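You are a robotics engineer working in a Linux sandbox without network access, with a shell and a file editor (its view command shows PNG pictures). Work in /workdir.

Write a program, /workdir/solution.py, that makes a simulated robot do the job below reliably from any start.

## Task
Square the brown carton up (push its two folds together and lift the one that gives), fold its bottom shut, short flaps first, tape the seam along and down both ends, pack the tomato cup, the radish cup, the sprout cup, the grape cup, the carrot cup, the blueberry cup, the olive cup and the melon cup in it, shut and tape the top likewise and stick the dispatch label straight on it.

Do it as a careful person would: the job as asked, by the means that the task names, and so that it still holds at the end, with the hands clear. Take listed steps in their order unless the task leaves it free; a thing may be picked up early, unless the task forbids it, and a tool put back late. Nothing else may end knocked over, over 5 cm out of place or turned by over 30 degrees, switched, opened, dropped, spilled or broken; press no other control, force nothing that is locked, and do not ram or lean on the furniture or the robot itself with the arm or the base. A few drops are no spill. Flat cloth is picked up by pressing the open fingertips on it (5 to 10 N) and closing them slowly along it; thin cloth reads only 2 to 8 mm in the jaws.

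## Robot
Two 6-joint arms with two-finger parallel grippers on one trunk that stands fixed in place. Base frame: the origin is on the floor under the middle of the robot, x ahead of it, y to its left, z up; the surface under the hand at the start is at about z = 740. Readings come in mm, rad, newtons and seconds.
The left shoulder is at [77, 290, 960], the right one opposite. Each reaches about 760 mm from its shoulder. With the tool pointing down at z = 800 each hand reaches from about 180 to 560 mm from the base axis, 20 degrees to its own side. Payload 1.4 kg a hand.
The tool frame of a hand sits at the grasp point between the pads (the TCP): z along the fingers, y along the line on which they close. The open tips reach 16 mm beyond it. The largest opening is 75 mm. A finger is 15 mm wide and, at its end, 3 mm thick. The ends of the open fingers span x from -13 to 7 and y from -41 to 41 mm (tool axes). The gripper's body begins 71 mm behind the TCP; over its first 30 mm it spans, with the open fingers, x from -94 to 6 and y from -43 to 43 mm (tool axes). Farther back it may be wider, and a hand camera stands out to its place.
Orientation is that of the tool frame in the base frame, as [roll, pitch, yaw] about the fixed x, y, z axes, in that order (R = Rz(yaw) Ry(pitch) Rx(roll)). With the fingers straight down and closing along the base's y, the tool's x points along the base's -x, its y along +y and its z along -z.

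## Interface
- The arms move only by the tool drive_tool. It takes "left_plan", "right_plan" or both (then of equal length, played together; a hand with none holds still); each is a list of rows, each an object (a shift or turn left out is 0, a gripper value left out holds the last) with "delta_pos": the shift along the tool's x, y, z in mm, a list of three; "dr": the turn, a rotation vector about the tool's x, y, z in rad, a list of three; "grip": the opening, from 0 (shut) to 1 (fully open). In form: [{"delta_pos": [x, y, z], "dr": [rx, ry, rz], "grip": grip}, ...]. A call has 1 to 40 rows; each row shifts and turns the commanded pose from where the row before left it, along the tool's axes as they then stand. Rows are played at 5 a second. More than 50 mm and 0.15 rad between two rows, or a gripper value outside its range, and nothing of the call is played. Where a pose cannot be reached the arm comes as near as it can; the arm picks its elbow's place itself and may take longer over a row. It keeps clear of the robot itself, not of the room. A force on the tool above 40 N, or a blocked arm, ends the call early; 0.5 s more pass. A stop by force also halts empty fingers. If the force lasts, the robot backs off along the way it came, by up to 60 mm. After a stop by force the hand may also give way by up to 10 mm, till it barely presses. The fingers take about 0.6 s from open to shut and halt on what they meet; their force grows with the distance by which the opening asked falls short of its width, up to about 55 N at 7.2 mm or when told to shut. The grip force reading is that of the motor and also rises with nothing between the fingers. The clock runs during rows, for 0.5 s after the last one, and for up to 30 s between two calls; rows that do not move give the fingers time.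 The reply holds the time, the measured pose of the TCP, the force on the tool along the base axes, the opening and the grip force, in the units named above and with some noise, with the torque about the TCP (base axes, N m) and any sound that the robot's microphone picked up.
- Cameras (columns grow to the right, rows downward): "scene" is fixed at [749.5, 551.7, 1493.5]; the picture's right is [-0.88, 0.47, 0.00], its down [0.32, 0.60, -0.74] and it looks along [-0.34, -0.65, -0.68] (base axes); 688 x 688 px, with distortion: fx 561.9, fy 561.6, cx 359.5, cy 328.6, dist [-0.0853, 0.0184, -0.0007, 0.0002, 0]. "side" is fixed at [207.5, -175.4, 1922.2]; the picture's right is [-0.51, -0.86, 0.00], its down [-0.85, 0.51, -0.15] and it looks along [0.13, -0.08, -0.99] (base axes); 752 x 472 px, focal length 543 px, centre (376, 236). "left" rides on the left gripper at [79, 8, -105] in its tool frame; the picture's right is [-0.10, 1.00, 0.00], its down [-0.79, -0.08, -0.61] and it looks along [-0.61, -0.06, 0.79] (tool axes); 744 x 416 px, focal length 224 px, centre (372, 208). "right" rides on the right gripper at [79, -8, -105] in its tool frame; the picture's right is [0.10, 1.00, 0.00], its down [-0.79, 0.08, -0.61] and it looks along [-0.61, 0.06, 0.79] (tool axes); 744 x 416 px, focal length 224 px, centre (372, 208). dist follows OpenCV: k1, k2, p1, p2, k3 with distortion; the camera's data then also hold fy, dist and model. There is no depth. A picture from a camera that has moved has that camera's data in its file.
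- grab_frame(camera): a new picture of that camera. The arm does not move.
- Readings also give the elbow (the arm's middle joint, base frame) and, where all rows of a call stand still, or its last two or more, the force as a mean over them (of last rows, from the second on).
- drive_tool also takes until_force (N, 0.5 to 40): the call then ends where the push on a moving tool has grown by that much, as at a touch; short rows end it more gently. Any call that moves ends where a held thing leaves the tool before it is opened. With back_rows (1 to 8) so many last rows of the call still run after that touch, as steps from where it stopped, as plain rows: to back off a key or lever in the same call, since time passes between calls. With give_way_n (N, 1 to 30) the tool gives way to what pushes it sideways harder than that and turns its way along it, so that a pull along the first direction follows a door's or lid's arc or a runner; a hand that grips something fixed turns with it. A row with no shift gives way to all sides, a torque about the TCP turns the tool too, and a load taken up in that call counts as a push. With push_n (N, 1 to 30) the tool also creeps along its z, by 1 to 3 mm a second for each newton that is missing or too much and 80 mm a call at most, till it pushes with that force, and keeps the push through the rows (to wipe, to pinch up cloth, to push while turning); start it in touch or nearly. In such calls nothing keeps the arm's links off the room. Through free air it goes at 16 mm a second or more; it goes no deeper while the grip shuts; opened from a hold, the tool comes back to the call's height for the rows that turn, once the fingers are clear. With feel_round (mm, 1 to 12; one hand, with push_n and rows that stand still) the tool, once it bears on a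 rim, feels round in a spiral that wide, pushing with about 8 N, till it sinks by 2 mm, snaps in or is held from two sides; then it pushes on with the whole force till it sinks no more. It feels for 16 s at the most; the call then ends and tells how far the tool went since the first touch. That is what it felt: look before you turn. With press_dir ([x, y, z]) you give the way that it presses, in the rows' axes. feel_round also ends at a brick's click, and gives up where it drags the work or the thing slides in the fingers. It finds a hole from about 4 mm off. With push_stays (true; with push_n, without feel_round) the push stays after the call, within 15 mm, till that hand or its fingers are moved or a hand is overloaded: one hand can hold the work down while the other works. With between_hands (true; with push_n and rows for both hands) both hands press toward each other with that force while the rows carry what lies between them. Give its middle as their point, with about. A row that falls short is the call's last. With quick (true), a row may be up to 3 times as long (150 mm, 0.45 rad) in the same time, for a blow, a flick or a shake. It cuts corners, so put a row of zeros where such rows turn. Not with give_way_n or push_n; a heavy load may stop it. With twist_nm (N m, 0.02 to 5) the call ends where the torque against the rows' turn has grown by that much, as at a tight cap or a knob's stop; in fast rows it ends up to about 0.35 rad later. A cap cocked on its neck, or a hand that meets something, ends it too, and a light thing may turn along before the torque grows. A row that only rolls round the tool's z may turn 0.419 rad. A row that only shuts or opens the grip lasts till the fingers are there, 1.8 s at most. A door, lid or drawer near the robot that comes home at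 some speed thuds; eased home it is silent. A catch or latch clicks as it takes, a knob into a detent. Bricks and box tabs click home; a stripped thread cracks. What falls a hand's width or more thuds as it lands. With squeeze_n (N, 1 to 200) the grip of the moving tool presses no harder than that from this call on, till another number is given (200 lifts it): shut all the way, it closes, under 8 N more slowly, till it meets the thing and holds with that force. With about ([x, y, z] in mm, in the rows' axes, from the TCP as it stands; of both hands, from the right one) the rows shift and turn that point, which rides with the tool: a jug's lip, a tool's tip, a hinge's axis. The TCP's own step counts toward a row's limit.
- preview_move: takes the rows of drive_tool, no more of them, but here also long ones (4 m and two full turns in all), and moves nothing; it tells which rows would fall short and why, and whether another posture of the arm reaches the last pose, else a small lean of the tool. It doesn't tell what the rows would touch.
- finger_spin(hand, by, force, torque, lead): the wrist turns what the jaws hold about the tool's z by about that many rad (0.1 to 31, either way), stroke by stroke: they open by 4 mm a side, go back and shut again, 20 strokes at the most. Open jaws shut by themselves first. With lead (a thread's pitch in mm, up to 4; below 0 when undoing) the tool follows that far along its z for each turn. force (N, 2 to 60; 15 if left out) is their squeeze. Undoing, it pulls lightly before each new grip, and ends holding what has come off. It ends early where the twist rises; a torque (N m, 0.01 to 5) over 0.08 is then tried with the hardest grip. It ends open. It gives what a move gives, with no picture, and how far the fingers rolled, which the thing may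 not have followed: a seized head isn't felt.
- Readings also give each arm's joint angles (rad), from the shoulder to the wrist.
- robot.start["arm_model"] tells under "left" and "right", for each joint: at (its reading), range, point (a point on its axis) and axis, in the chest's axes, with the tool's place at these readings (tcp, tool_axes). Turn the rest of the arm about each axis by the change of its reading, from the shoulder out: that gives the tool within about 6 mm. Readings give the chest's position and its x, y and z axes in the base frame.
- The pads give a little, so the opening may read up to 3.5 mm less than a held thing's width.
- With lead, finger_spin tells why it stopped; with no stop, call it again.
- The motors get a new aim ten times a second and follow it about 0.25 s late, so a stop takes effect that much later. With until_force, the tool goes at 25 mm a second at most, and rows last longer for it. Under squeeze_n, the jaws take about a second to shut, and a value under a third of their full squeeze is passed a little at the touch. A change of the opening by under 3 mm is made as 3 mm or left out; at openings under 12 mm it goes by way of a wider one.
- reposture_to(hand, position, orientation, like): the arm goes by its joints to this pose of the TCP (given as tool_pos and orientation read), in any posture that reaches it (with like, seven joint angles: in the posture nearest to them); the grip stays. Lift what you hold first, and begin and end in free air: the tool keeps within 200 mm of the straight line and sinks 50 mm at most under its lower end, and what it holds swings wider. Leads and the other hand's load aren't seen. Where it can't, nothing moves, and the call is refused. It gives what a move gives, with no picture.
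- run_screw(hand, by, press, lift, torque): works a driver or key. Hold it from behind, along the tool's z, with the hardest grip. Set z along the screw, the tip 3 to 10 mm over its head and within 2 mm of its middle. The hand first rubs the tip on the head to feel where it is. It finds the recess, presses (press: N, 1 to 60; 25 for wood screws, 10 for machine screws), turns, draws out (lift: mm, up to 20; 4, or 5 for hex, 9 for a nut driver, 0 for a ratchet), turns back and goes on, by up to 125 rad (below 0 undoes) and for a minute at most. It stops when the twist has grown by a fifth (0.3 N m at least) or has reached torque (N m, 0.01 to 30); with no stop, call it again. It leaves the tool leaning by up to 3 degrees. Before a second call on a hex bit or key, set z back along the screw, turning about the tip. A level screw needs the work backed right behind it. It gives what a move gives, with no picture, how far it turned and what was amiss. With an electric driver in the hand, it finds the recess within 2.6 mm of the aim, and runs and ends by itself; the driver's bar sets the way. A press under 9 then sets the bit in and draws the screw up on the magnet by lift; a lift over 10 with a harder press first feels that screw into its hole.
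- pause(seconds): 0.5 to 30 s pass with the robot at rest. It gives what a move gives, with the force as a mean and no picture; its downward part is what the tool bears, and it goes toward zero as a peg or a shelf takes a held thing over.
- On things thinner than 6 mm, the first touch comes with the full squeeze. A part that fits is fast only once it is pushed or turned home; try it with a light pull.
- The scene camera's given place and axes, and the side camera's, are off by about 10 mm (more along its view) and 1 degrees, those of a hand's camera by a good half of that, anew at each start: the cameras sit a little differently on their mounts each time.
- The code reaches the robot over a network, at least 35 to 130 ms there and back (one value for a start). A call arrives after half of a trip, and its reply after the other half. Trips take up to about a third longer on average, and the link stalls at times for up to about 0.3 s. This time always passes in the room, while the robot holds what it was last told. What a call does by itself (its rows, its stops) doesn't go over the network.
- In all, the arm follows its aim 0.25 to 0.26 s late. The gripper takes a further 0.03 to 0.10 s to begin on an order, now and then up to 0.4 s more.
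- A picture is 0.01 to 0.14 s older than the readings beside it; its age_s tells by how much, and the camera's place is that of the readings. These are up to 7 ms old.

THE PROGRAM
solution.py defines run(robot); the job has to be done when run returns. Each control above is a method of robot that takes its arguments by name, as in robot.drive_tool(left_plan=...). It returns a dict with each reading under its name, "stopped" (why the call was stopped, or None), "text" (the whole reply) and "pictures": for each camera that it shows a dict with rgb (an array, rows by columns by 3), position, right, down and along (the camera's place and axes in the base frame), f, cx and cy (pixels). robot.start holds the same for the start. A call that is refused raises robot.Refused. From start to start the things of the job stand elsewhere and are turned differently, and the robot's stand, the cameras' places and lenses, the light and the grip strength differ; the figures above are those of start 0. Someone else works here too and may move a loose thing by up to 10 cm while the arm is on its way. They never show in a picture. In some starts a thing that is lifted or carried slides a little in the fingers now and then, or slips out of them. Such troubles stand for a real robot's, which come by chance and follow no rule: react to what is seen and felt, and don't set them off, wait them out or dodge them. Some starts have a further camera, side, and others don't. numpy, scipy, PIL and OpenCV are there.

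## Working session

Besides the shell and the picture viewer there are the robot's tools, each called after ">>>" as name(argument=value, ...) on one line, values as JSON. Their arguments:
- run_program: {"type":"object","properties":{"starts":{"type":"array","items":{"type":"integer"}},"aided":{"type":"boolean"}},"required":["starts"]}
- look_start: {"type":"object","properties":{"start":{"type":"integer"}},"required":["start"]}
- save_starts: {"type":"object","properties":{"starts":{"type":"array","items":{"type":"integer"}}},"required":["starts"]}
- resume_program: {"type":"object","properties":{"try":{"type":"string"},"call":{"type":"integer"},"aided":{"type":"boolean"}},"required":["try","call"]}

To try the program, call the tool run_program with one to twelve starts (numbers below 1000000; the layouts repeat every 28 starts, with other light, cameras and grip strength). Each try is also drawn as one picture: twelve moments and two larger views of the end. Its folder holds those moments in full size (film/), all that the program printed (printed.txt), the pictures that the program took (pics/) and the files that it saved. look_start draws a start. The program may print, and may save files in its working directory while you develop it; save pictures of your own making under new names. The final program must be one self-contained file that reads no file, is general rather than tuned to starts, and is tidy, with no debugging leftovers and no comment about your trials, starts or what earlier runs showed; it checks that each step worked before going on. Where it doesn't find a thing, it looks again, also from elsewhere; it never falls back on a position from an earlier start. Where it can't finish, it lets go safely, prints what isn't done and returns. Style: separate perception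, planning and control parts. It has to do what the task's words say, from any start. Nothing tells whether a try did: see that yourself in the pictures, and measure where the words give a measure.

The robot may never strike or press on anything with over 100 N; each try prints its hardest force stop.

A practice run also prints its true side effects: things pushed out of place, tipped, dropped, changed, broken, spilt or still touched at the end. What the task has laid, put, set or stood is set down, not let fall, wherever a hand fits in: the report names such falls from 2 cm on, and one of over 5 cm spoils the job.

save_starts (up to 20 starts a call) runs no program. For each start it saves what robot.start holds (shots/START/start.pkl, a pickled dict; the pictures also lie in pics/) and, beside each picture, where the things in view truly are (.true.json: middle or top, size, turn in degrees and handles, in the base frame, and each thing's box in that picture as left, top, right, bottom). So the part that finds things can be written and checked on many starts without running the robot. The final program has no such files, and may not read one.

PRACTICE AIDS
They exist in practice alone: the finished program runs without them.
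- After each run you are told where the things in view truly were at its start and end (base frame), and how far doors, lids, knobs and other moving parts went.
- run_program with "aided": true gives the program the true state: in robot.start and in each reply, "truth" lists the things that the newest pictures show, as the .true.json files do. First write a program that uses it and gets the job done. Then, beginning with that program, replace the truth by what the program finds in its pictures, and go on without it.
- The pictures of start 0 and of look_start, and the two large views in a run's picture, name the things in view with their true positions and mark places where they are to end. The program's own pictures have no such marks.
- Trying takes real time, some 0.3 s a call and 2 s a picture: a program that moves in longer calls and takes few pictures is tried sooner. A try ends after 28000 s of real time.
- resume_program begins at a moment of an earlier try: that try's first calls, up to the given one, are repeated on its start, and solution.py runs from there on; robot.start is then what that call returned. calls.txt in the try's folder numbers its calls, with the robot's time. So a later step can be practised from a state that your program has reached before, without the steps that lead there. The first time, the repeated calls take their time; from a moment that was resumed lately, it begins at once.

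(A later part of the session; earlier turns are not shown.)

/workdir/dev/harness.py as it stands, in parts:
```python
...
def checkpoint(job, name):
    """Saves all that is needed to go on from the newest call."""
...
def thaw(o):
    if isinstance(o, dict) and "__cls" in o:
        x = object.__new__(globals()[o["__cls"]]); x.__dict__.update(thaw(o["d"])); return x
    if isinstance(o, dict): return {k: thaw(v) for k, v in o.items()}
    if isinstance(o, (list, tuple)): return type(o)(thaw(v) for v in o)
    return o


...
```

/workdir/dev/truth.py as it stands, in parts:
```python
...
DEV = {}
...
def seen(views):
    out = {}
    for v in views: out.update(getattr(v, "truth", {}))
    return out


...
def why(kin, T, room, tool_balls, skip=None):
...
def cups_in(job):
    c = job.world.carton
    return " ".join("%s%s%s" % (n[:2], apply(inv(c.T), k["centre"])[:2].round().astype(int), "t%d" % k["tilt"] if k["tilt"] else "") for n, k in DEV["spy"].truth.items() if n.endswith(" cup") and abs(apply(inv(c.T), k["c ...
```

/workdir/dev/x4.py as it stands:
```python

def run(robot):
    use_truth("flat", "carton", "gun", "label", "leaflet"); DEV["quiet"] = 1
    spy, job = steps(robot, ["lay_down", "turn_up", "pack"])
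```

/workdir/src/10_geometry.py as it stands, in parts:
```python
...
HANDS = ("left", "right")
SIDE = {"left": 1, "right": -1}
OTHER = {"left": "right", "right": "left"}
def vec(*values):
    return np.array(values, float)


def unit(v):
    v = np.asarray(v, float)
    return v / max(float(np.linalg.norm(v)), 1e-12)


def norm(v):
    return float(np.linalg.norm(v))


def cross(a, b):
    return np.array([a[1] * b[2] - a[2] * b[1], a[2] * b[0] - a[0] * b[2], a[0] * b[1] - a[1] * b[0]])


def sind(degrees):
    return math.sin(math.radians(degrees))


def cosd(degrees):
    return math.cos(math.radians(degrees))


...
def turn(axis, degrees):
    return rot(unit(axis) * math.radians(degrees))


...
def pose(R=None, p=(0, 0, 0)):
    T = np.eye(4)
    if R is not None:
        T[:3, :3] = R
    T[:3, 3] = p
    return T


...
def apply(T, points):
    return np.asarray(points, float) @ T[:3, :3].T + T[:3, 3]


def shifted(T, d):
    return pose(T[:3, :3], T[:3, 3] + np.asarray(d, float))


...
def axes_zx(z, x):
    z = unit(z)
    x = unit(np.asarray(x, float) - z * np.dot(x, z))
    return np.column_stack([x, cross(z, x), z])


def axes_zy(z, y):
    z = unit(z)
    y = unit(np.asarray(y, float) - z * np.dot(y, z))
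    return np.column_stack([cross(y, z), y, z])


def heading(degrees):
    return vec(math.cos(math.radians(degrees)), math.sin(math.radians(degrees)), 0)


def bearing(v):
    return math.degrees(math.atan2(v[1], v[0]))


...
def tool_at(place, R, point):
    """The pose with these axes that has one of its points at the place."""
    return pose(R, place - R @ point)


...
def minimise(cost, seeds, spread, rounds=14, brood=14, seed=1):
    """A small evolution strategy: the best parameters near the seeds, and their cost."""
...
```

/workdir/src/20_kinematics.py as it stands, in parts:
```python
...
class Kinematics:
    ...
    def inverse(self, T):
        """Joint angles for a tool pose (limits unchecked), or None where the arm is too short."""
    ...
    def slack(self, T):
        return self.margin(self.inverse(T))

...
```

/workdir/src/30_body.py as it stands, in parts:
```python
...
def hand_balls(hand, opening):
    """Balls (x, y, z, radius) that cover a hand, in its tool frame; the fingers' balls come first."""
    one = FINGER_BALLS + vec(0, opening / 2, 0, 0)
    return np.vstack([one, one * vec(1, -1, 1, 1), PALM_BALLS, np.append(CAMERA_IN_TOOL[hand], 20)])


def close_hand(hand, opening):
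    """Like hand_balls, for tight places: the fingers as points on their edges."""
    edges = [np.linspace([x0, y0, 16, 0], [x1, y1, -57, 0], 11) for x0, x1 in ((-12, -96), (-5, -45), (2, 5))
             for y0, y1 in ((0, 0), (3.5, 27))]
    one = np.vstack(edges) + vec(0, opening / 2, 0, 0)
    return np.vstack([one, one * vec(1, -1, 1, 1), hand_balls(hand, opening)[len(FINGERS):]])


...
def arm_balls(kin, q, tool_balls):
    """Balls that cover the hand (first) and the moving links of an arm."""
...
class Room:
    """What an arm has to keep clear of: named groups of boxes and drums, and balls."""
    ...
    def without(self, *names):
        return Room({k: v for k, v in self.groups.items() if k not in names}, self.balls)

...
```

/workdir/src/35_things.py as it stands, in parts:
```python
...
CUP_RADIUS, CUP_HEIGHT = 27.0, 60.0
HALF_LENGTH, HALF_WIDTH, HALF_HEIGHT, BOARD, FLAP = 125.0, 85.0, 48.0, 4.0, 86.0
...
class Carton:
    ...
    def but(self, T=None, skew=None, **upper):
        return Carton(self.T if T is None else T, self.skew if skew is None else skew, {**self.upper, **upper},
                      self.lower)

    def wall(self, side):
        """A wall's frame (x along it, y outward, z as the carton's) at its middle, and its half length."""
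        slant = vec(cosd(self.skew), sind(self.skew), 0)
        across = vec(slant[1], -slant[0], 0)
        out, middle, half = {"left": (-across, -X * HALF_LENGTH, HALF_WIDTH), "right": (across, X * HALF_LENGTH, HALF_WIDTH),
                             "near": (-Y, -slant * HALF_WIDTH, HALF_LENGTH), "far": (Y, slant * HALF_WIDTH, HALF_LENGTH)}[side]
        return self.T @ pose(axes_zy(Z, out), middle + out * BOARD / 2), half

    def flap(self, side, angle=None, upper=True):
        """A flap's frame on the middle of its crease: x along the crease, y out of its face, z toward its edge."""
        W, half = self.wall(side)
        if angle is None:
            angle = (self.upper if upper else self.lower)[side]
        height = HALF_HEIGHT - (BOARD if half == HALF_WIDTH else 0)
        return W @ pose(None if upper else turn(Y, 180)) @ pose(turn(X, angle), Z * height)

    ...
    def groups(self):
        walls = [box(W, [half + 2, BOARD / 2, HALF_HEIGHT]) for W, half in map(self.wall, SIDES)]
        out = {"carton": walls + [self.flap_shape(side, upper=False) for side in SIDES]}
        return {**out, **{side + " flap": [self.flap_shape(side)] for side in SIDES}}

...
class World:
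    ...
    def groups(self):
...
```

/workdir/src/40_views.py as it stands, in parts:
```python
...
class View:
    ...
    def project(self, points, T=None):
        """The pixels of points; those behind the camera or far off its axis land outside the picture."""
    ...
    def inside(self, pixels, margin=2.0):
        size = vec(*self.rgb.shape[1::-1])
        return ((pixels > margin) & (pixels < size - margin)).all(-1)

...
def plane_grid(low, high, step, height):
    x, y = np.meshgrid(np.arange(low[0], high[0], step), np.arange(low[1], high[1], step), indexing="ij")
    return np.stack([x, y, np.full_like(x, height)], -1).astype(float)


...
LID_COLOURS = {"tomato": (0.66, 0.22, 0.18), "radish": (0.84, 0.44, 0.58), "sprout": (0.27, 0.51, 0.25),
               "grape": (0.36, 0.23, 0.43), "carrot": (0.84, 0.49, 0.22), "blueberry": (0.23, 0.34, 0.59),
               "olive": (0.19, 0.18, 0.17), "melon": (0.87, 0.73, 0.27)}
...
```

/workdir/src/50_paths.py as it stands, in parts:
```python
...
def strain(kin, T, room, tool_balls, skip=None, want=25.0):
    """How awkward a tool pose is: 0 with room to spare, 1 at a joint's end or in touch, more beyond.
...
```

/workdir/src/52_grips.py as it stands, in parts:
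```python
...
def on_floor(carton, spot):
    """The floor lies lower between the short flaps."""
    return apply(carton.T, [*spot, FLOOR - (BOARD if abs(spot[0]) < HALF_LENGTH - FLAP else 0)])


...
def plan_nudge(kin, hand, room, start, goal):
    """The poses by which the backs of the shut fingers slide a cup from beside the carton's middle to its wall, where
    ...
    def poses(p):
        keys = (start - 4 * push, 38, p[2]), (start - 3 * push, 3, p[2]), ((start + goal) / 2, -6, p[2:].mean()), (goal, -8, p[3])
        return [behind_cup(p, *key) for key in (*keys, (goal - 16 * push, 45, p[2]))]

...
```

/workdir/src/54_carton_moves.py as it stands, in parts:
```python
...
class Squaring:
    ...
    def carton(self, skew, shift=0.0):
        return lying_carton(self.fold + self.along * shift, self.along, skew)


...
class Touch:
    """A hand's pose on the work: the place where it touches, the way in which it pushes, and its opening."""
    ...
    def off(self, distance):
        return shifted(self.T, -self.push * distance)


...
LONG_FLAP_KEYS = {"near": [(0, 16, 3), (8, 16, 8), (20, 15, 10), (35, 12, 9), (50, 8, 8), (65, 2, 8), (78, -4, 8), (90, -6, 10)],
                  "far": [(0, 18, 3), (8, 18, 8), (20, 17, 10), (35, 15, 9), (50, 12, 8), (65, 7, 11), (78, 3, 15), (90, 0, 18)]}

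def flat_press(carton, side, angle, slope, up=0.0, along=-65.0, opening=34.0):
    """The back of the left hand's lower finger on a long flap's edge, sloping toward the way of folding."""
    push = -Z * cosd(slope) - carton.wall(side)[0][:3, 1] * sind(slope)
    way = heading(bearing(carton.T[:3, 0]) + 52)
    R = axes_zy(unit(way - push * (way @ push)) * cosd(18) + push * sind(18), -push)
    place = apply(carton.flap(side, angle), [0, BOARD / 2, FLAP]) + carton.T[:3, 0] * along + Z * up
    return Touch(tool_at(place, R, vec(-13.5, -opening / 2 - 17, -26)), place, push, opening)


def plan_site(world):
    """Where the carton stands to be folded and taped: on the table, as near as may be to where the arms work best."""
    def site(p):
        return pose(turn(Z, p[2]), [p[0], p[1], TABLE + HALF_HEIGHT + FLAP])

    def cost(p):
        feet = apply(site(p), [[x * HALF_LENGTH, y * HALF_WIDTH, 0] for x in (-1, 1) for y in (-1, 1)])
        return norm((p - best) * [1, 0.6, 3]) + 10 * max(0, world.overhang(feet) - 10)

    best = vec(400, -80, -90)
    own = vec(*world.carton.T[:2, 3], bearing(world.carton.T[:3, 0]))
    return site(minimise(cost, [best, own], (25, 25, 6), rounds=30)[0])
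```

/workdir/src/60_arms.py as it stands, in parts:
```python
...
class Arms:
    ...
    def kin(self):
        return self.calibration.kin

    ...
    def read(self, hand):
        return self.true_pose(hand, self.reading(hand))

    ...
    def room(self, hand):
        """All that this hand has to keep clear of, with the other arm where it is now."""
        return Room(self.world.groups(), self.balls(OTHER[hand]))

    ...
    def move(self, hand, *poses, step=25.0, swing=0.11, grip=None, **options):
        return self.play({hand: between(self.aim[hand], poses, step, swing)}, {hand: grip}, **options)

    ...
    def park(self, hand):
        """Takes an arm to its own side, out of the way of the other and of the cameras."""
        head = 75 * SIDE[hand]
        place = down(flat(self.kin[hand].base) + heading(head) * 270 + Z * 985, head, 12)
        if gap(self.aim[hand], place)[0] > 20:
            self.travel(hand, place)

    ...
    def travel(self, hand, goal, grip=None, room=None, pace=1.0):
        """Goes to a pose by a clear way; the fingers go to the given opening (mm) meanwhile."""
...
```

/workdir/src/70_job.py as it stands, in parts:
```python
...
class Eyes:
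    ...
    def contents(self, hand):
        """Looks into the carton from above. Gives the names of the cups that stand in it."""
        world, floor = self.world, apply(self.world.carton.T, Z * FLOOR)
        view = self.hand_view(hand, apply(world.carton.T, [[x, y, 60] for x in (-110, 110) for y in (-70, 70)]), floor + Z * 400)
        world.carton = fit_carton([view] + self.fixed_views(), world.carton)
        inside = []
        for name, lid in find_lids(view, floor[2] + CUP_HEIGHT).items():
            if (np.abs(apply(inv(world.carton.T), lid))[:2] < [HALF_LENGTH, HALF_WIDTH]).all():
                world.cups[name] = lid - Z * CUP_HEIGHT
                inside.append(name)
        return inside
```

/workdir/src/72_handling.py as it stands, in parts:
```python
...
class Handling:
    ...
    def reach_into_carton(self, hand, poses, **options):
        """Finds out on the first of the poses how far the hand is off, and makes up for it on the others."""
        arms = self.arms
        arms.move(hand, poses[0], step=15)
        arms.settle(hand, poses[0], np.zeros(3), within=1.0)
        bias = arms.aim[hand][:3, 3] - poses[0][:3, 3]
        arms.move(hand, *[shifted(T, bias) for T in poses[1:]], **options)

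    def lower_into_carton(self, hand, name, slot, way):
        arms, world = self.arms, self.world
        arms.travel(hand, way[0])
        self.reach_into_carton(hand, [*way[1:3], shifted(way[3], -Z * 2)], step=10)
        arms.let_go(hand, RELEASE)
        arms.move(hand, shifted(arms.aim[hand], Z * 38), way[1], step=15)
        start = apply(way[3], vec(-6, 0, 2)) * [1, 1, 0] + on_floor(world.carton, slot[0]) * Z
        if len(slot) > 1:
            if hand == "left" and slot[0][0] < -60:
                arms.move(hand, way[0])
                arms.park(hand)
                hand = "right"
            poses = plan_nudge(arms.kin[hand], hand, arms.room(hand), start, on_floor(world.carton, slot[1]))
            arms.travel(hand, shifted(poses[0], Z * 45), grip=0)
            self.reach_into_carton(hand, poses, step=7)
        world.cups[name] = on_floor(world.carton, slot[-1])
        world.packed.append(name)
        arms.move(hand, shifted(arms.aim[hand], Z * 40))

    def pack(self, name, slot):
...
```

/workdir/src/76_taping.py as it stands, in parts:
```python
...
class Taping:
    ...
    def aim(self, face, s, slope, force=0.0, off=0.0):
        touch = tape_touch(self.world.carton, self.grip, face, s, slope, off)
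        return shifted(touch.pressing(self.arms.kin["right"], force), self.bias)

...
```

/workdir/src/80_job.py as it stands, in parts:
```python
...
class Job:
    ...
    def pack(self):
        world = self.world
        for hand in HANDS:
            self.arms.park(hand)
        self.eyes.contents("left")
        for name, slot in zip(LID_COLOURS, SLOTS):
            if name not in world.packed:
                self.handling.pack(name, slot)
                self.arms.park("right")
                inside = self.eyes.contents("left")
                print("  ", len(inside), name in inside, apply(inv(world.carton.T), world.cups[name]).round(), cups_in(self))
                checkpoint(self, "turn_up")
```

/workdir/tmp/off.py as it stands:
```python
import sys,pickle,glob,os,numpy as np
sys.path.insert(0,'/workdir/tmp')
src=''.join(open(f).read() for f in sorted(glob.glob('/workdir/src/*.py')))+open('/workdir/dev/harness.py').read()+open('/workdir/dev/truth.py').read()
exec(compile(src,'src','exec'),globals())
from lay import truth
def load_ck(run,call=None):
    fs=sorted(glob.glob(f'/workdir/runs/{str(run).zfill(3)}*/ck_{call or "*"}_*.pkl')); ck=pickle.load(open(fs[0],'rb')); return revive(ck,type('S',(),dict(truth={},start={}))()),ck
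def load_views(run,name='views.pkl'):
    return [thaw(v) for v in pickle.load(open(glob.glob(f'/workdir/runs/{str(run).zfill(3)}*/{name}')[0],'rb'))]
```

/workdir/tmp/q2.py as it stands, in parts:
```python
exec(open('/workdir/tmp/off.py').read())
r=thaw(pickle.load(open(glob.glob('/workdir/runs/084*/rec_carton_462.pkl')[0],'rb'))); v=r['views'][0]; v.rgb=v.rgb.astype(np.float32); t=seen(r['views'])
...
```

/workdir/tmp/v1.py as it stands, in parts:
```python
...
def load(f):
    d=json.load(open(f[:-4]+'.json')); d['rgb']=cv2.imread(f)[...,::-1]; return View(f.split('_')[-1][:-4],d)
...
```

View /workdir/tmp/m.png

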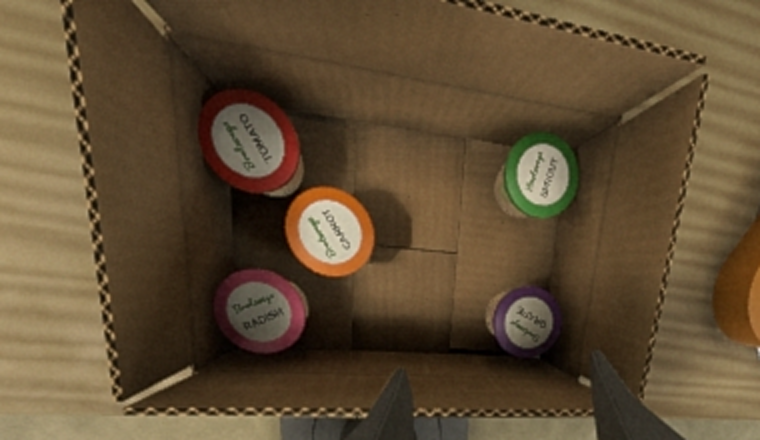

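```bash
cd /workdir; cat >> src/40_views.py <<'E'


def locate_lid(view, name, guess, reach=20.0):
    """The middle of a known lid near a guess, or None. This also works in shade and from far aside."""
    rays = np.array([heading(way) for way in range(0, 360, 18)])
    places = plane_grid(guess[:2] - reach, guess[:2] + reach, 1.25, guess[2]).reshape(-1, 1, 3)
    pixels = [view.project(places + rays * radius) for radius in (8, 16.5, 22.7)]
    middle, inner, ring = map(view.at, pixels)
    paper = np.percentile(np.concatenate([middle, inner], axis=1), 75, axis=1, keepdims=True) + 1
    ring, misses = ring / paper, []
    for haze in (-0.1, 0.05, 0.2):
        colour = np.array(LID_COLOURS[name]) * (1 - haze) + haze
        shade = np.clip(ring @ colour / (colour @ colour), 0.6, 1.35)
        misses.append(np.minimum(np.linalg.norm(ring - shade[..., None] * colour, axis=2), 0.4).mean(1))
    misfit = np.min(misses, axis=0) + np.minimum(np.linalg.norm(inner / paper - 1, axis=2), 0.5).mean(1) * 0.5 \
        + np.maximum(0, 0.72 - paper.min(2) / paper.max(2))[:, 0] + ~view.inside(pixels[2]).all(1)
    if misfit.min() > 0.21:
        return None
    return np.average(places[:, 0], axis=0, weights=np.maximum(0, misfit.min() + 0.04 - misfit))
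E
cat > tmp/q4.py <<'E'
exec(open('/workdir/tmp/off.py').read().replace("exec(compile(src,","src=src.replace('    if misfit.min() > 0.21','    DEV[0]=misfit.min()\\n    if misfit.min() > 0.21');exec(compile(src,"))
pos=[];neg=[]
for f in sorted(glob.glob('/workdir/runs/08[34]*/rec_carton_*.pkl')):
    r=thaw(pickle.load(open(f,'rb'))); t=seen(r['views'])
    for v in r['views'][:1]:
        v.rgb=v.rgb.astype(np.float32)
        for n,k in t.items():
            if n.endswith(' cup') and k['centre'][2]>772 and k['tilt']<10:
                p=vec(*k['centre'])+Z*30; q=locate_lid(v,n[:-4],p); pos.append((round(DEV[0],2),n[:3],None if q is None else (q-p)[:2].round().tolist()))
                for o in LID_COLOURS:
                    if o!=n[:-4]: locate_lid(v,o,p); neg.append((round(DEV[0],2),n[:3],o[:3]))
        for o in LID_COLOURS: locate_lid(v,o,apply(r['truth'].T,[40,0,18])); neg.append((round(DEV[0],2),'none',o[:3]))
print(sorted(pos,key=lambda a:-a[0])[:6]); print(sorted(neg)[:8]); print([a for a in sorted(neg) if a[1]=='none'][:3])
E
python3 tmp/q4.py | sed 's/np.float64//g'
```

```text
[((0.28), 'tom', None), ((0.24), 'tom', None), ((0.23), 'tom', None), ((0.23), 'tom', None), ((0.23), 'tom', None), ((0.21), 'tom', None)]
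[((0.19), 'gra', 'blu'), ((0.19), 'gra', 'oli'), ((0.2), 'car', 'mel'), ((0.21), 'car', 'tom'), ((0.22), 'gra', 'rad'), ((0.22), 'spr', 'oli'), ((0.23), 'car', 'mel'), ((0.23), 'car', 'mel')]
[((0.47), 'none', 'mel'), ((0.47), 'none', 'mel'), ((0.47), 'none', 'rad')]
```

```bash
cd /workdir; sed -i 's/misfit.min() > 0.21/misfit.min() > 0.34/' src/40_views.py; python3 - <<'E'
s=open('src/70_job.py').read()
a=s.index('        inside = []')
s=s[:a]+'''        lids = {name: locate_lid(view, name, world.cups[name] + Z * CUP_HEIGHT, 30) for name in world.packed}
        world.cups.update({name: lid - Z * CUP_HEIGHT for name, lid in lids.items() if lid is not None})
        return [name for name, lid in lids.items() if lid is not None]
'''
open('src/70_job.py','w').write(s)
s=open('src/72_handling.py').read()
s=s.replace('''        arms.move(hand, shifted(arms.aim[hand], Z * 38), way[1], step=15)
''','''        arms.move(hand, shifted(arms.aim[hand], Z * 38), step=15)
        arms.move(hand, way[1], step=15, grip=0)
''')
s=s.replace('''            if hand == "left" and slot[0][0] < -60:
                arms.move(hand, way[0])
                arms.park(hand)
                hand = "right"
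            poses = plan_nudge(arms.kin[hand], hand, arms.room(hand), start, on_floor(world.carton, slot[1]))
            arms.travel(hand, shifted(poses[0], Z * 45), grip=0)
            self.reach_into_carton(hand, poses, step=7)
''','''            nudger = "right" if slot[0][0] < -60 else hand
            poses = plan_nudge(arms.kin[nudger], nudger, Room(world.groups()), start, on_floor(world.carton, slot[1]))
            if nudger != hand:
                arms.move(hand, way[0])
                arms.park(hand)
                hand = nudger
                arms.travel(hand, shifted(poses[0], Z * 110), grip=0)
            self.reach_into_carton(hand, poses, step=7)
''')
s=s.replace("arms.move(hand, shifted(arms.aim[hand], Z * 40))\n","arms.move(hand, way[1] if len(slot) == 1 else shifted(arms.aim[hand], Z * 40))\n")
open('src/72_handling.py','w').write(s)
s=open('src/52_grips.py').read()
s=s.replace("(goal, -8, p[3])","(goal + 6 * push, -8, p[3])")
open('src/52_grips.py','w').write(s)
s=open('src/80_job.py').read()
s=s.replace('''                checkpoint(self, "turn_up")''','''        ''').rstrip()+"\n"
s=s.replace(", cups_in(self))",", cups_in(self).split(name[:2])[-1])")
open('src/80_job.py','w').write(s)
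E
./mk.sh dev/x4.py; ./dry.sh 84 462 0
```

```text
DRY OK
```

>>> resume_program(try="084_start11", call=462, aided=true)

```text
start 11: the program ran to its end; ended at 1084 s after 123 calls; force stops 0; side effects: none; picture: runs/085_start11/film.png
truly, at the start (base frame, mm): brown carton middle [435.0, 65.0, 742.0], turned -90.0 degrees; tomato cup middle [408.0, 251.0, 770.0], turned 72.0 degrees; brown carton inside top [393.0, 65.0, 828.0], turned -90.0 degrees; radish cup middle [323.0, -532.0, 770.0], turned 174.0 degrees; sprout cup middle [404.0, 373.0, 770.0], turned 97.0 degrees; grape cup middle [504.0, 273.0, 770.0], turned 157.0 degrees; carrot cup middle [660.0, 352.0, 770.0], turned 110.0 degrees; blueberry cup middle [569.0, 384.0, 770.0], turned 164.0 degrees; olive cup middle [620.0, 210.0, 770.0], turned -94.0 degrees; melon cup middle [778.0, 278.0, 770.0], turned -145.0 degrees; dispatch label middle [510.0, -475.0, 815.0], turned -90.0 degrees; brown carton back bottom flap middle [344.0, -105.0, 752.0], turned to 0.0 degrees (shut 90.0, open 0.0); brown carton front bottom flap middle [344.0, 65.0, 742.0], turned to 0.0 degrees (shut 90.0, open 0.0); brown carton left bottom flap middle [348.0, 105.0, 749.0], turned to 0.0 degrees (shut 90.0, open 0.0); brown carton back wall middle [435.0, -105.0, 752.0], turned to 178.0 degrees (shut 90.0, open 0.0); brown carton left wall middle [435.0, 105.0, 749.0], turned to 2.0 degrees (shut 90.0, open 0.0)
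truly, at the end (base frame, mm): brown carton middle [478.0, -25.0, 790.0], turned -89.0 degrees; tomato cup middle [438.0, 73.0, 777.0], turned 31.0 degrees; brown carton inside top [391.0, -26.0, 748.0], turned -89.0 degrees; radish cup middle [339.0, 74.0, 777.0], turned -62.0 degrees; sprout cup middle [444.0, -116.0, 777.0], turned -9.0 degrees; grape cup middle [500.0, 350.0, 764.0], turned 174.0 degrees; carrot cup middle [428.0, 229.0, 764.0], turned 42.0 degrees; blueberry cup middle [449.0, -20.0, 774.0], turned 63.0 degrees; olive cup middle [338.0, -21.0, 774.0], turned -167.0 degrees; melon cup middle [393.0, -65.0, 777.0], turned 98.0 degrees; dispatch label middle [510.0, -475.0, 815.0], turned -90.0 degrees; brown carton back top flap middle [305.0, -21.0, 881.0], turned to 1.1 degrees (shut 90.0, open 0.0); brown carton left top flap middle [390.0, 103.0, 877.0], turned to 0.9 degrees (shut 90.0, open 0.0); brown carton front top flap middle [477.0, -25.0, 881.0], turned to 1.2 degrees (shut 90.0, open 0.0); brown carton right top flap middle [392.0, -150.0, 877.0], turned to 0.0 degrees (shut 90.0, open 0.0); brown carton back wall middle [304.0, -21.0, 790.0], turned to 87.9 degrees (shut 90.0, open 0.0)
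truly, parts that move: brown carton back bottom flap turns from 90 (shut) to 0 (open) degrees: 0 at the start, 0 to 90.2 on the way, 90.1 at the end; brown carton front bottom flap turns from 90 (shut) to 0 (open) degrees: 0 at the start, 0 to 90.2 on the way, 90.2 at the end; brown carton left bottom flap turns from 90 (shut) to 0 (open) degrees: 0 at the start, 0 to 93.6 on the way, 89.9 at the end; brown carton back wall turns from 90 (shut) to 0 (open) degrees: 178 at the start, 87.9 to 178 on the way, 87.9 at the end; brown carton left wall turns from 90 (shut) to 0 (open) degrees: 2 at the start, 2 to 92.1 on the way, 92.1 at the end; brown carton front top flap turns from 90 (shut) to 0 (open) degrees: 1.2 at the start, 1.2 to 1.2 on the way, 1.2 at the end; brown carton left top flap turns from 90 (shut) to 0 (open) degrees: 0.9 at the start, 0.9 to 0.9 on the way, 0.9 at the end; brown carton right top flap turns from 90 (shut) to 0 (open) degrees: 0 at the start, 0 to 0 on the way, 0 at the end
  pack blueberry 0.24 11 0.0 j3 0.72 far flap/b65 8 arm 352
   4 True [  3.  59. -46.] [-2 58]
  pack olive 9.03 4 9.0 j3 0.66 near flap/b131 7 arm 315
  pack olive 0.21 11 0.0 j3 0.82 near flap/b131 8 arm 329
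537 1015.8 reach_into_car:1669 L[382 -25 841] e[ 2  3 -1] a1 F[ 0  0 -3] o0.0 the left forearm leant on something, up to 9 N
   5 True [  2. -51. -46.] [ -3 -53]
  pack melon 9.11 27 9.0 j3 1.04 grape/b79 6 arm 353
  pack melon 0.46 27 0.0 j3 1.04 grape/b79 6 arm 353
   6 True [ 47.   2. -42.] [42  2]
== pack done: call 585, t 1083
```

```bash
cd /workdir; head -3 runs/085_start11/calls.txt | cut -c1-200; wc -l runs/08[45]_start11/calls.txt; diff <(cut -c1-60 runs/084_start11/calls.txt | head -462) <(cut -c1-60 runs/085_start11/calls.txt | head -462) | head -8; sed -n '400,412p' runs/084_start11/trace.txt | head -0; grep "^40[0-9]\|^41[0-2]" runs/084_start11/trace.txt | cut -c1-120; ls runs/085_start11/film
```

```text
1 2.8 s drive_tool
2 7.5 s drive_tool
3 7.6 s grab_frame
  481 runs/084_start11/calls.txt
  585 runs/085_start11/calls.txt
 1066 total
363,462c363,462
< 363 719.2 s drive_tool
< 364 720.6 s drive_tool
< 365 721.4 s drive_tool
< 366 726.6 s drive_tool
< 367 727.6 s drive_tool
< 368 734.0 s drive_tool
< 369 741.7 s drive_tool
400 790.8 hand_view:1507   L[407 250 934] e[-1  1  0] a1 F[ 4 -2  0] o0.0 
401 790.8 look left ltf=0 lw=92 lbf=89 ftf=1 btf=1 ([478.0, -25.0, 790.0], -89.0, 90)
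402 795.5 take_cup:1607    L[492 302 864] e[-1  2  0] a1 F[-1  0  2] o75.1 
403 796.5 take_cup:1608    L[493 303 833] e[0 2 1] a1 F[-1  0  3] o75.1 
404 797.3 take_cup:1609    L[492 300 831] e[-1  2  0] a1 F[-2  1  2] o75.1 
405 797.3 look left lw=92 ltf=0 lbf=89 ftf=1 fbf=90 ([478.0, -25.0, 790.0], -89.0, 90)
406 798.8 take_cup:1614    L[492 302 794] e[0 3 2] a0 F[0 0 3] o75.1 
407 801.2 take_cup:1615    L[493 301 794] e[0 3 2] a0 F[0 1 1] o53.3 
408 802.8 take_cup:1622    L[493 302 873] e[ 0  2 -1] a0 F[ 0  0 -4] o53.1 
409 807.1 lower_into_car:1657 L[366 -69 991] e[0 3 3] a1 F[1 0 1] o53.1 
410 809.4 reach_into_car:1650 L[373 -95 884] e[-1  1  2] a1 F[-1  3 -1] o53.1 
411 810.3 reach_into_car:1651 L[373 -96 882] e[-1  1  3] a1 F[-5  4 -1] o53.1 
412 811.1 reach_into_car:1651 L[373 -96 881] e[-2  1  2] a1 F[-4  4 -1] o53.1 
00_598s.png
01_631s.png
02_702s.png
03_741s.png
04_782s.png
05_827s.png
06_909s.png
07_955s.png
08_1006s.png
09_1020s.png
10_1083s.png
11_1084s.png
```

```bash
cd /workdir; python3 - <<'E'
import cv2,glob,numpy as np
fs=sorted(glob.glob('runs/085_start11/film/*.png')); im=[cv2.imread(f) for f in (fs[0],fs[-1])]
cv2.imwrite('tmp/m.png',np.hstack([i[int(i.shape[0]*.25):int(i.shape[0]*.95)] for i in im])); print(im[0].shape)
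E
```

```text
(400, 640, 3)
```

View /workdir/tmp/m.png

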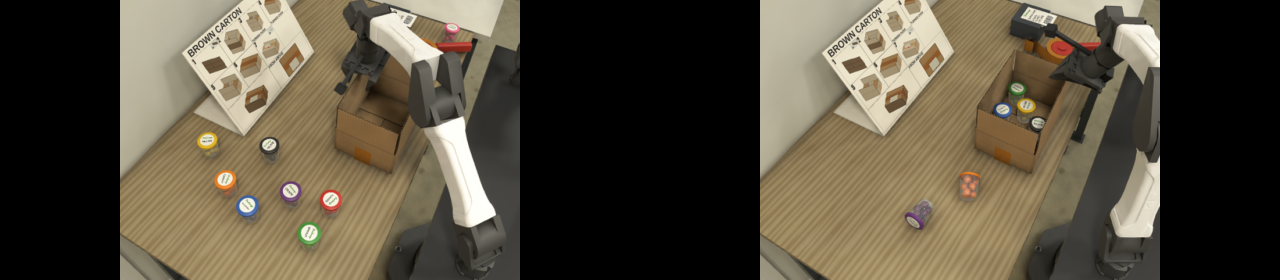

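```bash
cd /workdir; diff <(head -462 runs/084_start11/calls.txt) <(head -462 runs/085_start11/calls.txt) >/dev/null; paste <(head -462 runs/084_start11/calls.txt | awk '{print $1,$2}') <(head -462 runs/085_start11/calls.txt| awk '{print $2}') | awk '{d=$3-$2; if ((d-p)^2>0.09) print $1,$2,d; p=d}'; grep "^36[1-3]\|^43[0-9]\|^44[0-9]" runs/084_start11/trace.txt | grep -v look | cut -c1-90 | head -14; python3 - <<'E'
import cv2,glob,numpy as np
fs=sorted(glob.glob('runs/085_start11/film/*.png')); im=[cv2.imread(f) for f in fs[4:7]]
cv2.imwrite('tmp/m.png',np.hstack([i[130:380,120:520] for i in im]))
E
```

```text
363 719.2 -0.8
390 774.5 -1.2
408 802.8 -0.5
417 819.3 0.5
440 855.4 1.1
448 865.9 3.9
450 871.1 3.4
451 873.3 2.9
361 714.9 let_go:1438      R[372  57 800] e[ 0 -2  2] a0 F[ 0 -1  1] o61.2 
362 717.0 lower_into_car:1660 R[373  50 880] e[-1 -1 -2] a0 F[-1  2 -2] o61.2 
363 719.2 lower_into_car:1668 R[407  45 880] e[-1 -1  0] a0 F[1 1 2] o37.3 
430 841.6 take_cup:1607    L[657 353 867] e[2 1 3] a1 F[-10   0  -1] o75.1 
431 842.6 take_cup:1608    L[655 353 835] e[0 1 3] a1 F[-2  0  2] o75.1 
432 843.4 take_cup:1609    L[655 352 831] e[0 2 2] a0 F[-14  -1   0] o75.1 
434 844.9 take_cup:1614    L[655 351 795] e[0 1 4] a0 F[5 1 2] o75.1 
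435 847.3 take_cup:1615    L[654 349 792] e[-1 -1  1] a0 F[-5  0 -1] o53.1 
436 848.9 take_cup:1622    L[657 351 878] e[2 0 4] a1 F[-2 -1  0] o53.1 
437 851.3 leave_cup:1627   L[392 301 871] e[-2  1 -3] a1 F[ 5 -1 -1] o53.1 
438 853.3 leave_cup:1628   L[393 302 793] e[-1  2  0] a0 F[ 0 -1  3] o53.1 
439 854.2 let_go:1437      L[394 302 793] e[0 2 0] a0 F[3 0 1] o53.1 
440 855.4 let_go:1438      L[394 301 793] e[0 1 0] a0 F[-2  0  0] o75.1 
441 856.9 leave_cup:1631   L[393 301 863] e[ 0  1 -1] a0 F[ 1  0 -2] o75.1 
```

View /workdir/tmp/m.png

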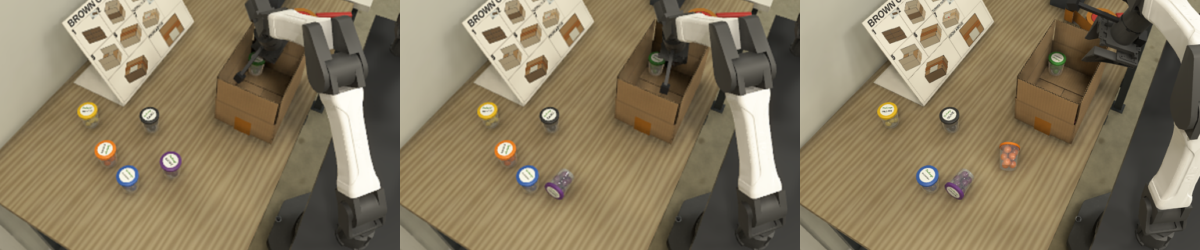

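```bash
cd /workdir
cat > tmp/q5.py <<'E'
exec(open('/workdir/tmp/off.py').read())
job,ck=load_ck(85,585); w=job.world; w.cups={}; c=w.carton
A,B=vec(-12,3.5,16),vec(-96,26.5,-57)
for hand in HANDS:
  kin=job.arms.kin[hand]
  for first in ('near','far'):
    w.carton=c.but(left=100,right=100,**{first:35}); room=Room(w.groups()).without('left flap','right flap')
    res=[]
    for way in (1,-1):
      for yaw in range(-30,31,10):
        for roll in range(-70,71,10):
          for y in (-50,-30,-10,10,30,50):
            s=1 if roll>0 else -1
            a,b=(A*[1,s,1],B*[1,s,1]) if abs(roll)>10 else (A*[1,0,1],B*[1,0,1])
            e=unit(a-b); n=unit(cross(Y,e)); n*=np.sign(-n[0]); n=unit(n*cosd(roll)+Y*sind(roll)); n=unit(n-e*(n@e))
            Rt=np.column_stack([e,cross(n,e),n]); d=c.T[:3,:3]@heading(yaw)*way
            Rw=np.column_stack([d,cross(-Z,d),-Z])
            T=tool_at(apply(c.T,[0,y,46]),Rw@Rt.T,(a+b)/2)
            v=max(strain(kin,U,room,close_hand(hand,0),want=15)[0] for U in (T,))
            v2=1-kin.slack(shifted(T,Z*100))/.2
            res.append((round(max(v,v2),2),way,yaw,roll,y,why(kin,T,room,close_hand(hand,0)) if v<1 else ''))
    res.sort(); print(hand,first); [print('   ',r) for r in res[:4]]
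E
python3 tmp/q5.py | sed 's/np.float64//g'
```

```text
left near
    (0.7, 1, -20, 0, 10, 'j5 0.11 far flap/b144 4')
    (0.85, 1, -10, 40, 30, 'j5 0.25 near flap/b132 2')
    (0.88, 1, 0, 30, 30, 'j5 0.04 near flap/b132 3')
    (0.92, -1, -20, -40, 50, 'j3 0.53 near flap/b138 1')
left far
    (0.66, 1, -30, 10, -30, 'j5 0.27 near flap/b132 5')
    (0.72, 1, -20, 20, -30, 'j5 0.31 far flap/b135 4')
    (0.76, -1, -30, -30, 10, 'j3 0.57 near flap/b139 4')
    (0.79, 1, -30, 0, -30, 'j5 0.27 far flap/b138 3')
right near
    (0.69, -1, 10, -10, 30, 'j5 0.11 far flap/b134 5')
    (0.72, 1, 30, 20, 30, 'j3 0.53 near flap/b138 4')
    (0.76, 1, 20, 30, 50, 'j3 0.53 far flap/b135 4')
    (0.77, -1, 0, -30, 30, 'j5 0.19 near flap/b133 3')
right far
    (0.39, -1, 20, 0, -30, 'j5 0.25 far flap/b136 9')
    (0.66, -1, 20, 10, -50, 'j5 0.22 near flap/b133 5')
    (0.66, -1, 30, -10, -30, 'j5 0.48 near flap/b133 5')
    (0.69, 1, 30, 20, -10, 'j3 0.55 near flap/b139 5')
```

```bash
cd /workdir; python3 - <<'E'
s=open('src/54_carton_moves.py').read()
a=s.index('def flat_press'); b=s.index('def plan_site')
s=s[:a]+'''def flat_press(carton, side, angle, slope, up=0.0, along=-65.0, across=52.0, opening=34.0):
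    """The back of the left hand's lower finger on a long flap's edge, sloping toward the way of folding."""
    push = -Z * cosd(slope) - carton.wall(side)[0][:3, 1] * sind(slope)
    way = heading(bearing(carton.T[:3, 0]) + across)
    R = axes_zy(unit(way - push * (way @ push)) * cosd(18) + push * sind(18), -push)
    place = apply(carton.flap(side, angle), [0, BOARD / 2, FLAP]) + carton.T[:3, 0] * along + Z * up
    return Touch(tool_at(place, R, vec(-13.5, -opening / 2 - 17, -26)), place, push, opening)


def bridge(carton, yaw, roll, aside, up=0.0):
    """The long edge of the right hand's shut fingers, level across the gap between the short flaps."""
    tip, heel = vec(-12, 0, 16), vec(-96, 0, -57)
    edge, way = unit(tip - heel), -carton.T[:3, :3] @ heading(yaw)
    R = axes_zx(-Z, way) @ turn(X, roll) @ axes_zx(cross(edge, Y), edge).T
    place = apply(carton.T, [0, aside, HALF_HEIGHT - BOARD / 2 + up])
    return Touch(tool_at(place, R, (tip + heel) / 2), place, -Z, 0.0)


'''+s[b:]
open('src/54_carton_moves.py','w').write(s)
E
cat > tmp/q6.py <<'E'
exec(open('/workdir/tmp/off.py').read())
job,ck=load_ck(85,585); w=job.world; w.cups={}; c=w.carton; kins=job.arms.kin
print(bridge(c,0,0,0).T.round(2).tolist())
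for first in ('near','far'):
    def parts(p,say=False):
        w.carton=c.but(left=100,right=100,**{first:38}); room=Room(w.groups()).without('left flap','right flap')
        B=bridge(c,*p[:3]); v,balls=strain(kins['right'],B.T,room,close_hand('right',0),want=15); out=[v,1-kins['right'].slack(shifted(B.T,Z*100))/.2]
        if balls is None: return out
        if say: print(why(kins['right'],B.T,room,close_hand('right',0)))
        balls=arm_balls(kins['right'],kins['right'].inverse(B.T),hand_balls('right',0))
        for ang,slope,f in LONG_FLAP_KEYS[first][::3]+LONG_FLAP_KEYS[first][-1:]:
            w.carton=c.but(left=100,right=100,**{first:ang}); r=Room(w.groups(),balls if ang<40 else None).without(first+' flap',*(['left flap','right flap','carton'] if ang>70 else []))
            T=flat_press(c,first,ang,slope,0,*p[3:]).T; out.append(strain(kins['left'],T,r,hand_balls('left',34))[0])
            if say: print('  ',ang,why(kins['left'],T,r,hand_balls('left',34)))
        return out
    cost=lambda p:max(parts(p))+abs(p[0])/200+abs(p[1])/200+max(0,abs(p[3])-95)/10
    p,v=minimise(cost,[(yaw,0,y,al,ac) for yaw in (5,20) for y in (-30,30) for al in (-65,-90) for ac in (-30,0,25,52)],(5,6,6,8,8),rounds=25)
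    print(first,p,round(v,2)); parts(p,True)
E
python3 tmp/q6.py | sed 's/np.float64//g'
```

```text
[[-0.01, 1.0, -0.01, 390.4], [0.75, 0.01, 0.66, 31.15], [0.66, 0.0, -0.75, 855.95], [0.0, 0.0, 0.0, 1.0]]
near [ 11.7  -0.6  18.  -58.4  19.8] 0.69
j5 0.13 far flap/b144 6
   0 j2 0.13 robot/b36 40 arm 53
   35 j5 0.22 carton/b20 57 arm 11
   78 j5 0.35 far flap/b33 15
   90 j5 0.37 far flap/b33 13
far [  9.   -0.3 -17.9 -53.1  -1.4] 1.07
j5 0.01 far flap/b136 -0
   0 j5 0.01 carton/b18 79 arm 44
   35 j5 0.07 near flap/b21 46 arm -1
   78 j5 0.02 near flap/b21 4
   90 j5 -0.01 near flap/b10 -1
```

```bash
cd /workdir; cat > tmp/q6.py <<'E'
exec(open('/workdir/tmp/off.py').read())
job,ck=load_ck(85,585); w=job.world; w.cups={}; c=w.carton; kins=job.arms.kin
def bridge(carton, sign, yaw, roll, aside, incline):
    tip, heel = vec(-12, 0, 16), vec(-96, 0, -57)
    edge, way = unit(tip - heel), sign*carton.T[:3, :3] @ heading(yaw)
    R = axes_zx(-Z, way) @ turn(Y,-incline) @ turn(X, roll) @ axes_zx(cross(edge, Y), edge).T
    place = apply(carton.T, [0, aside, HALF_HEIGHT - BOARD / 2 -41*sind(incline)])
    return tool_at(place, R, (tip + heel) / 2)
def press(carton, hand, side, angle, slope, along, across, opening=34):
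    s=SIDE[hand]
    push = -Z * cosd(slope) - carton.wall(side)[0][:3, 1] * sind(slope)
    way = heading(bearing(carton.T[:3, 0]*s) + across*s)
    R = axes_zy(unit(way - push * (way @ push)) * cosd(18) + push * sind(18), -push*s)
    place = apply(carton.flap(side, angle), [0, BOARD / 2, FLAP]) + carton.T[:3, 0] * along*s
    return tool_at(place, R, vec(-13.5, -s*(opening / 2 + 17), -26))
print(bridge(c,1,0,0,0,12)[:3,2])
for hand,sign in (('right',1),('right',-1),('left',-1),('left',1)):
  o=OTHER[hand]
  for first in ('near','far'):
    def parts(p,say=False):
        w.carton=c.but(left=100,right=100,**{first:38}); room=Room(w.groups()).without('left flap','right flap')
        B=bridge(c,sign,*p[:3],12); v,balls=strain(kins[hand],B,room,close_hand(hand,0),want=18); out=[v,1-kins[hand].slack(shifted(B,Z*60))/.25]
        if balls is None: return out
        if say: print('    ',why(kins[hand],B,room,close_hand(hand,0)),end=' | ')
        balls=arm_balls(kins[hand],kins[hand].inverse(B),hand_balls(hand,0))
        for ang,slope,f in [LONG_FLAP_KEYS[first][k] for k in (0,3,7)]:
            w.carton=c.but(left=100,right=100,**{first:ang}); r=Room(w.groups(),balls if ang<40 else None).without(first+' flap',*(['left flap','right flap','carton'] if ang>70 else []))
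            T=press(c,o,first,ang,slope,*p[3:]); out.append(strain(kins[o],T,r,hand_balls(o,34))[0])
            if say: print(why(kins[o],T,r,hand_balls(o,34)),end=' | ')
        return out
    cost=lambda p:max(parts(p))+abs(p[0])/200+abs(p[1])/200+max(0,abs(p[3])-95)/10
    p,v=minimise(cost,[(yaw,0,y,al,ac) for yaw in (-15,0,15) for y in (-30,30) for al in (-85,-30,60) for ac in (10,35,60,90)],(5,6,6,8,8),rounds=20)
    print(hand,sign,first,p,round(v,2)); parts(p,True); print()
E
python3 tmp/q6.py | sed 's/np.float64//g'
```

```text
[ 0.  -0.5 -0.9]
right 1 near [14.7  8.4 36.8 54.1 68.8] 0.52
     j3 0.42 near flap/b136 11 | j3 0.32 robot/b36 30 arm 42 | j3 0.44 robot/b36 53 arm 15 | j3 0.84 far flap/b0 25 | 
right 1 far [  5.1  12.1 -33.4 -11.6  -4.3] 1.66
     j3 0.43 near flap/b132 -10 | j5 0.10 carton/b18 79 arm 28 | j5 0.16 near flap/b21 48 arm -14 | j5 0.03 near flap/b10 0 | 
right -1 near [ 13.5   1.5  19.7 -65.5  13.3] 0.71
     j5 0.14 far flap/b134 7 | j5 0.13 robot/b36 39 arm 53 | j5 0.13 carton/b20 57 arm 9 | j5 0.28 far flap/b33 10 | 
right -1 far [  9.4  -1.1 -25.8 -71.    0.7] 1.1
     j5 -0.01 near flap/b133 10 | j5 -0.01 carton/b18 80 arm 45 | j5 0.05 near flap/b21 45 arm 8 | j5 -0.01 near flap/b10 -1 | 
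left -1 near [ -1.4   3.5 -45.6  77.   56.6] 1.87
     j3 0.03 near flap/b137 -15 | j3 0.27 robot/b36 33 arm 13 | j3 0.37 robot/b36 53 arm -20 | j3 0.66 far flap/b11 28 | 
left -1 far [-10.9 -13.5 -31.3 -28.5  17.4] 1.77
     j3 0.36 near flap/b137 -12 | j5 0.23 carton/b1 79 arm 25 | j5 0.27 near flap/b10 40 arm -16 | j5 0.20 near flap/b24 -10 | 
left 1 near [-17.9  -1.7  20.1 -32.1  84.1] 0.95
     j5 0.05 far flap/b135 3 | j3 0.17 robot/b36 29 arm 32 | j3 0.31 robot/b36 48 arm 4 | j2 0.66 far flap/b11 24 | 
left 1 far [-15.3   5.9 -14.4 -39.    6.1] 1.23
     j5 -0.03 far flap/b137 2 | j5 -0.04 carton/b1 79 arm 29 | j5 0.01 near flap/b10 43 arm 0 | j5 -0.03 near flap/b10 -3 | 
```

```bash
cd /workdir; python3 - <<'E'
s=open('tmp/q6.py').read()
s=s.replace("for hand,sign in (('right',1),('right',-1),('left',-1),('left',1)):","c0=c\nfor hand,sign,d in (('right',-1,(0,0,0)),('right',-1,(20,-40,0)),('right',-1,(10,-40,10)),('right',1,(20,-40,0))):\n  c=c0.but(pose(turn(Z,d[2])@c0.T[:3,:3],c0.T[:3,3]+[d[0],d[1],0]))")
s=s.replace("for first in ('near','far'):","for first in ('near',):").replace("B=bridge(c,sign,*p[:3],12)","B=bridge(c,sign,*p[:3],p[5])").replace("*p[3:])","*p[3:5])").replace("max(0,abs(p[3])-95)/10","max(0,abs(p[3])-100)/10+max(0,abs(p[5])-12)/5")
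s=s.replace("[(yaw,0,y,al,ac) for yaw in (-15,0,15) for y in (-30,30) for al in (-85,-30,60) for ac in (10,35,60,90)],(5,6,6,8,8)","[(yaw,0,y,al,ac,inc) for yaw in (5,15) for y in (10,30) for al in (-95,-30) for ac in (20,45,70) for inc in (-10,0,10)],(5,6,6,8,8,4)").replace("print(hand,sign,first","print(hand,sign,d")
open('tmp/q6.py','w').write(s)
E
python3 tmp/q6.py | sed 's/np.float64//g'
```

```text
[ 0.  -0.5 -0.9]
right -1 (0, 0, 0) [ 11.5  -0.2  20.6 -42.2  40.3   2.1] 0.71
     j5 0.13 far flap/b144 7 | j3 0.12 robot/b36 40 arm 43 | j3 0.19 carton/b20 57 arm 9 | j3 0.38 far flap/b0 35 | 
right -1 (20, -40, 0) [  6.8   1.1  22.3 -84.7  24.8   8.4] 0.65
     j5 0.14 far flap/b144 7 | j2 0.22 robot/b36 62 arm 57 | j5 0.26 carton/b20 57 arm 10 | j5 0.42 far flap/b0 46 | 
right -1 (10, -40, 10) [  0.2  -2.9  27.3 -94.4  17.2  10. ] 0.46
     j5 0.20 near flap/b133 10 | j2 0.20 robot/b36 55 arm 63 | j5 0.28 carton/b20 57 arm 14 | j3 0.32 far flap/b33 45 | 
right 1 (20, -40, 0) [  5.1   5.7  28.5 -93.9   6.5  10.1] 0.99
     j3 0.31 far flap/b144 1 | j5 0.04 robot/b36 69 arm 44 | j5 0.03 carton/b20 58 arm 2 | j5 0.17 far flap/b33 29 | 
```

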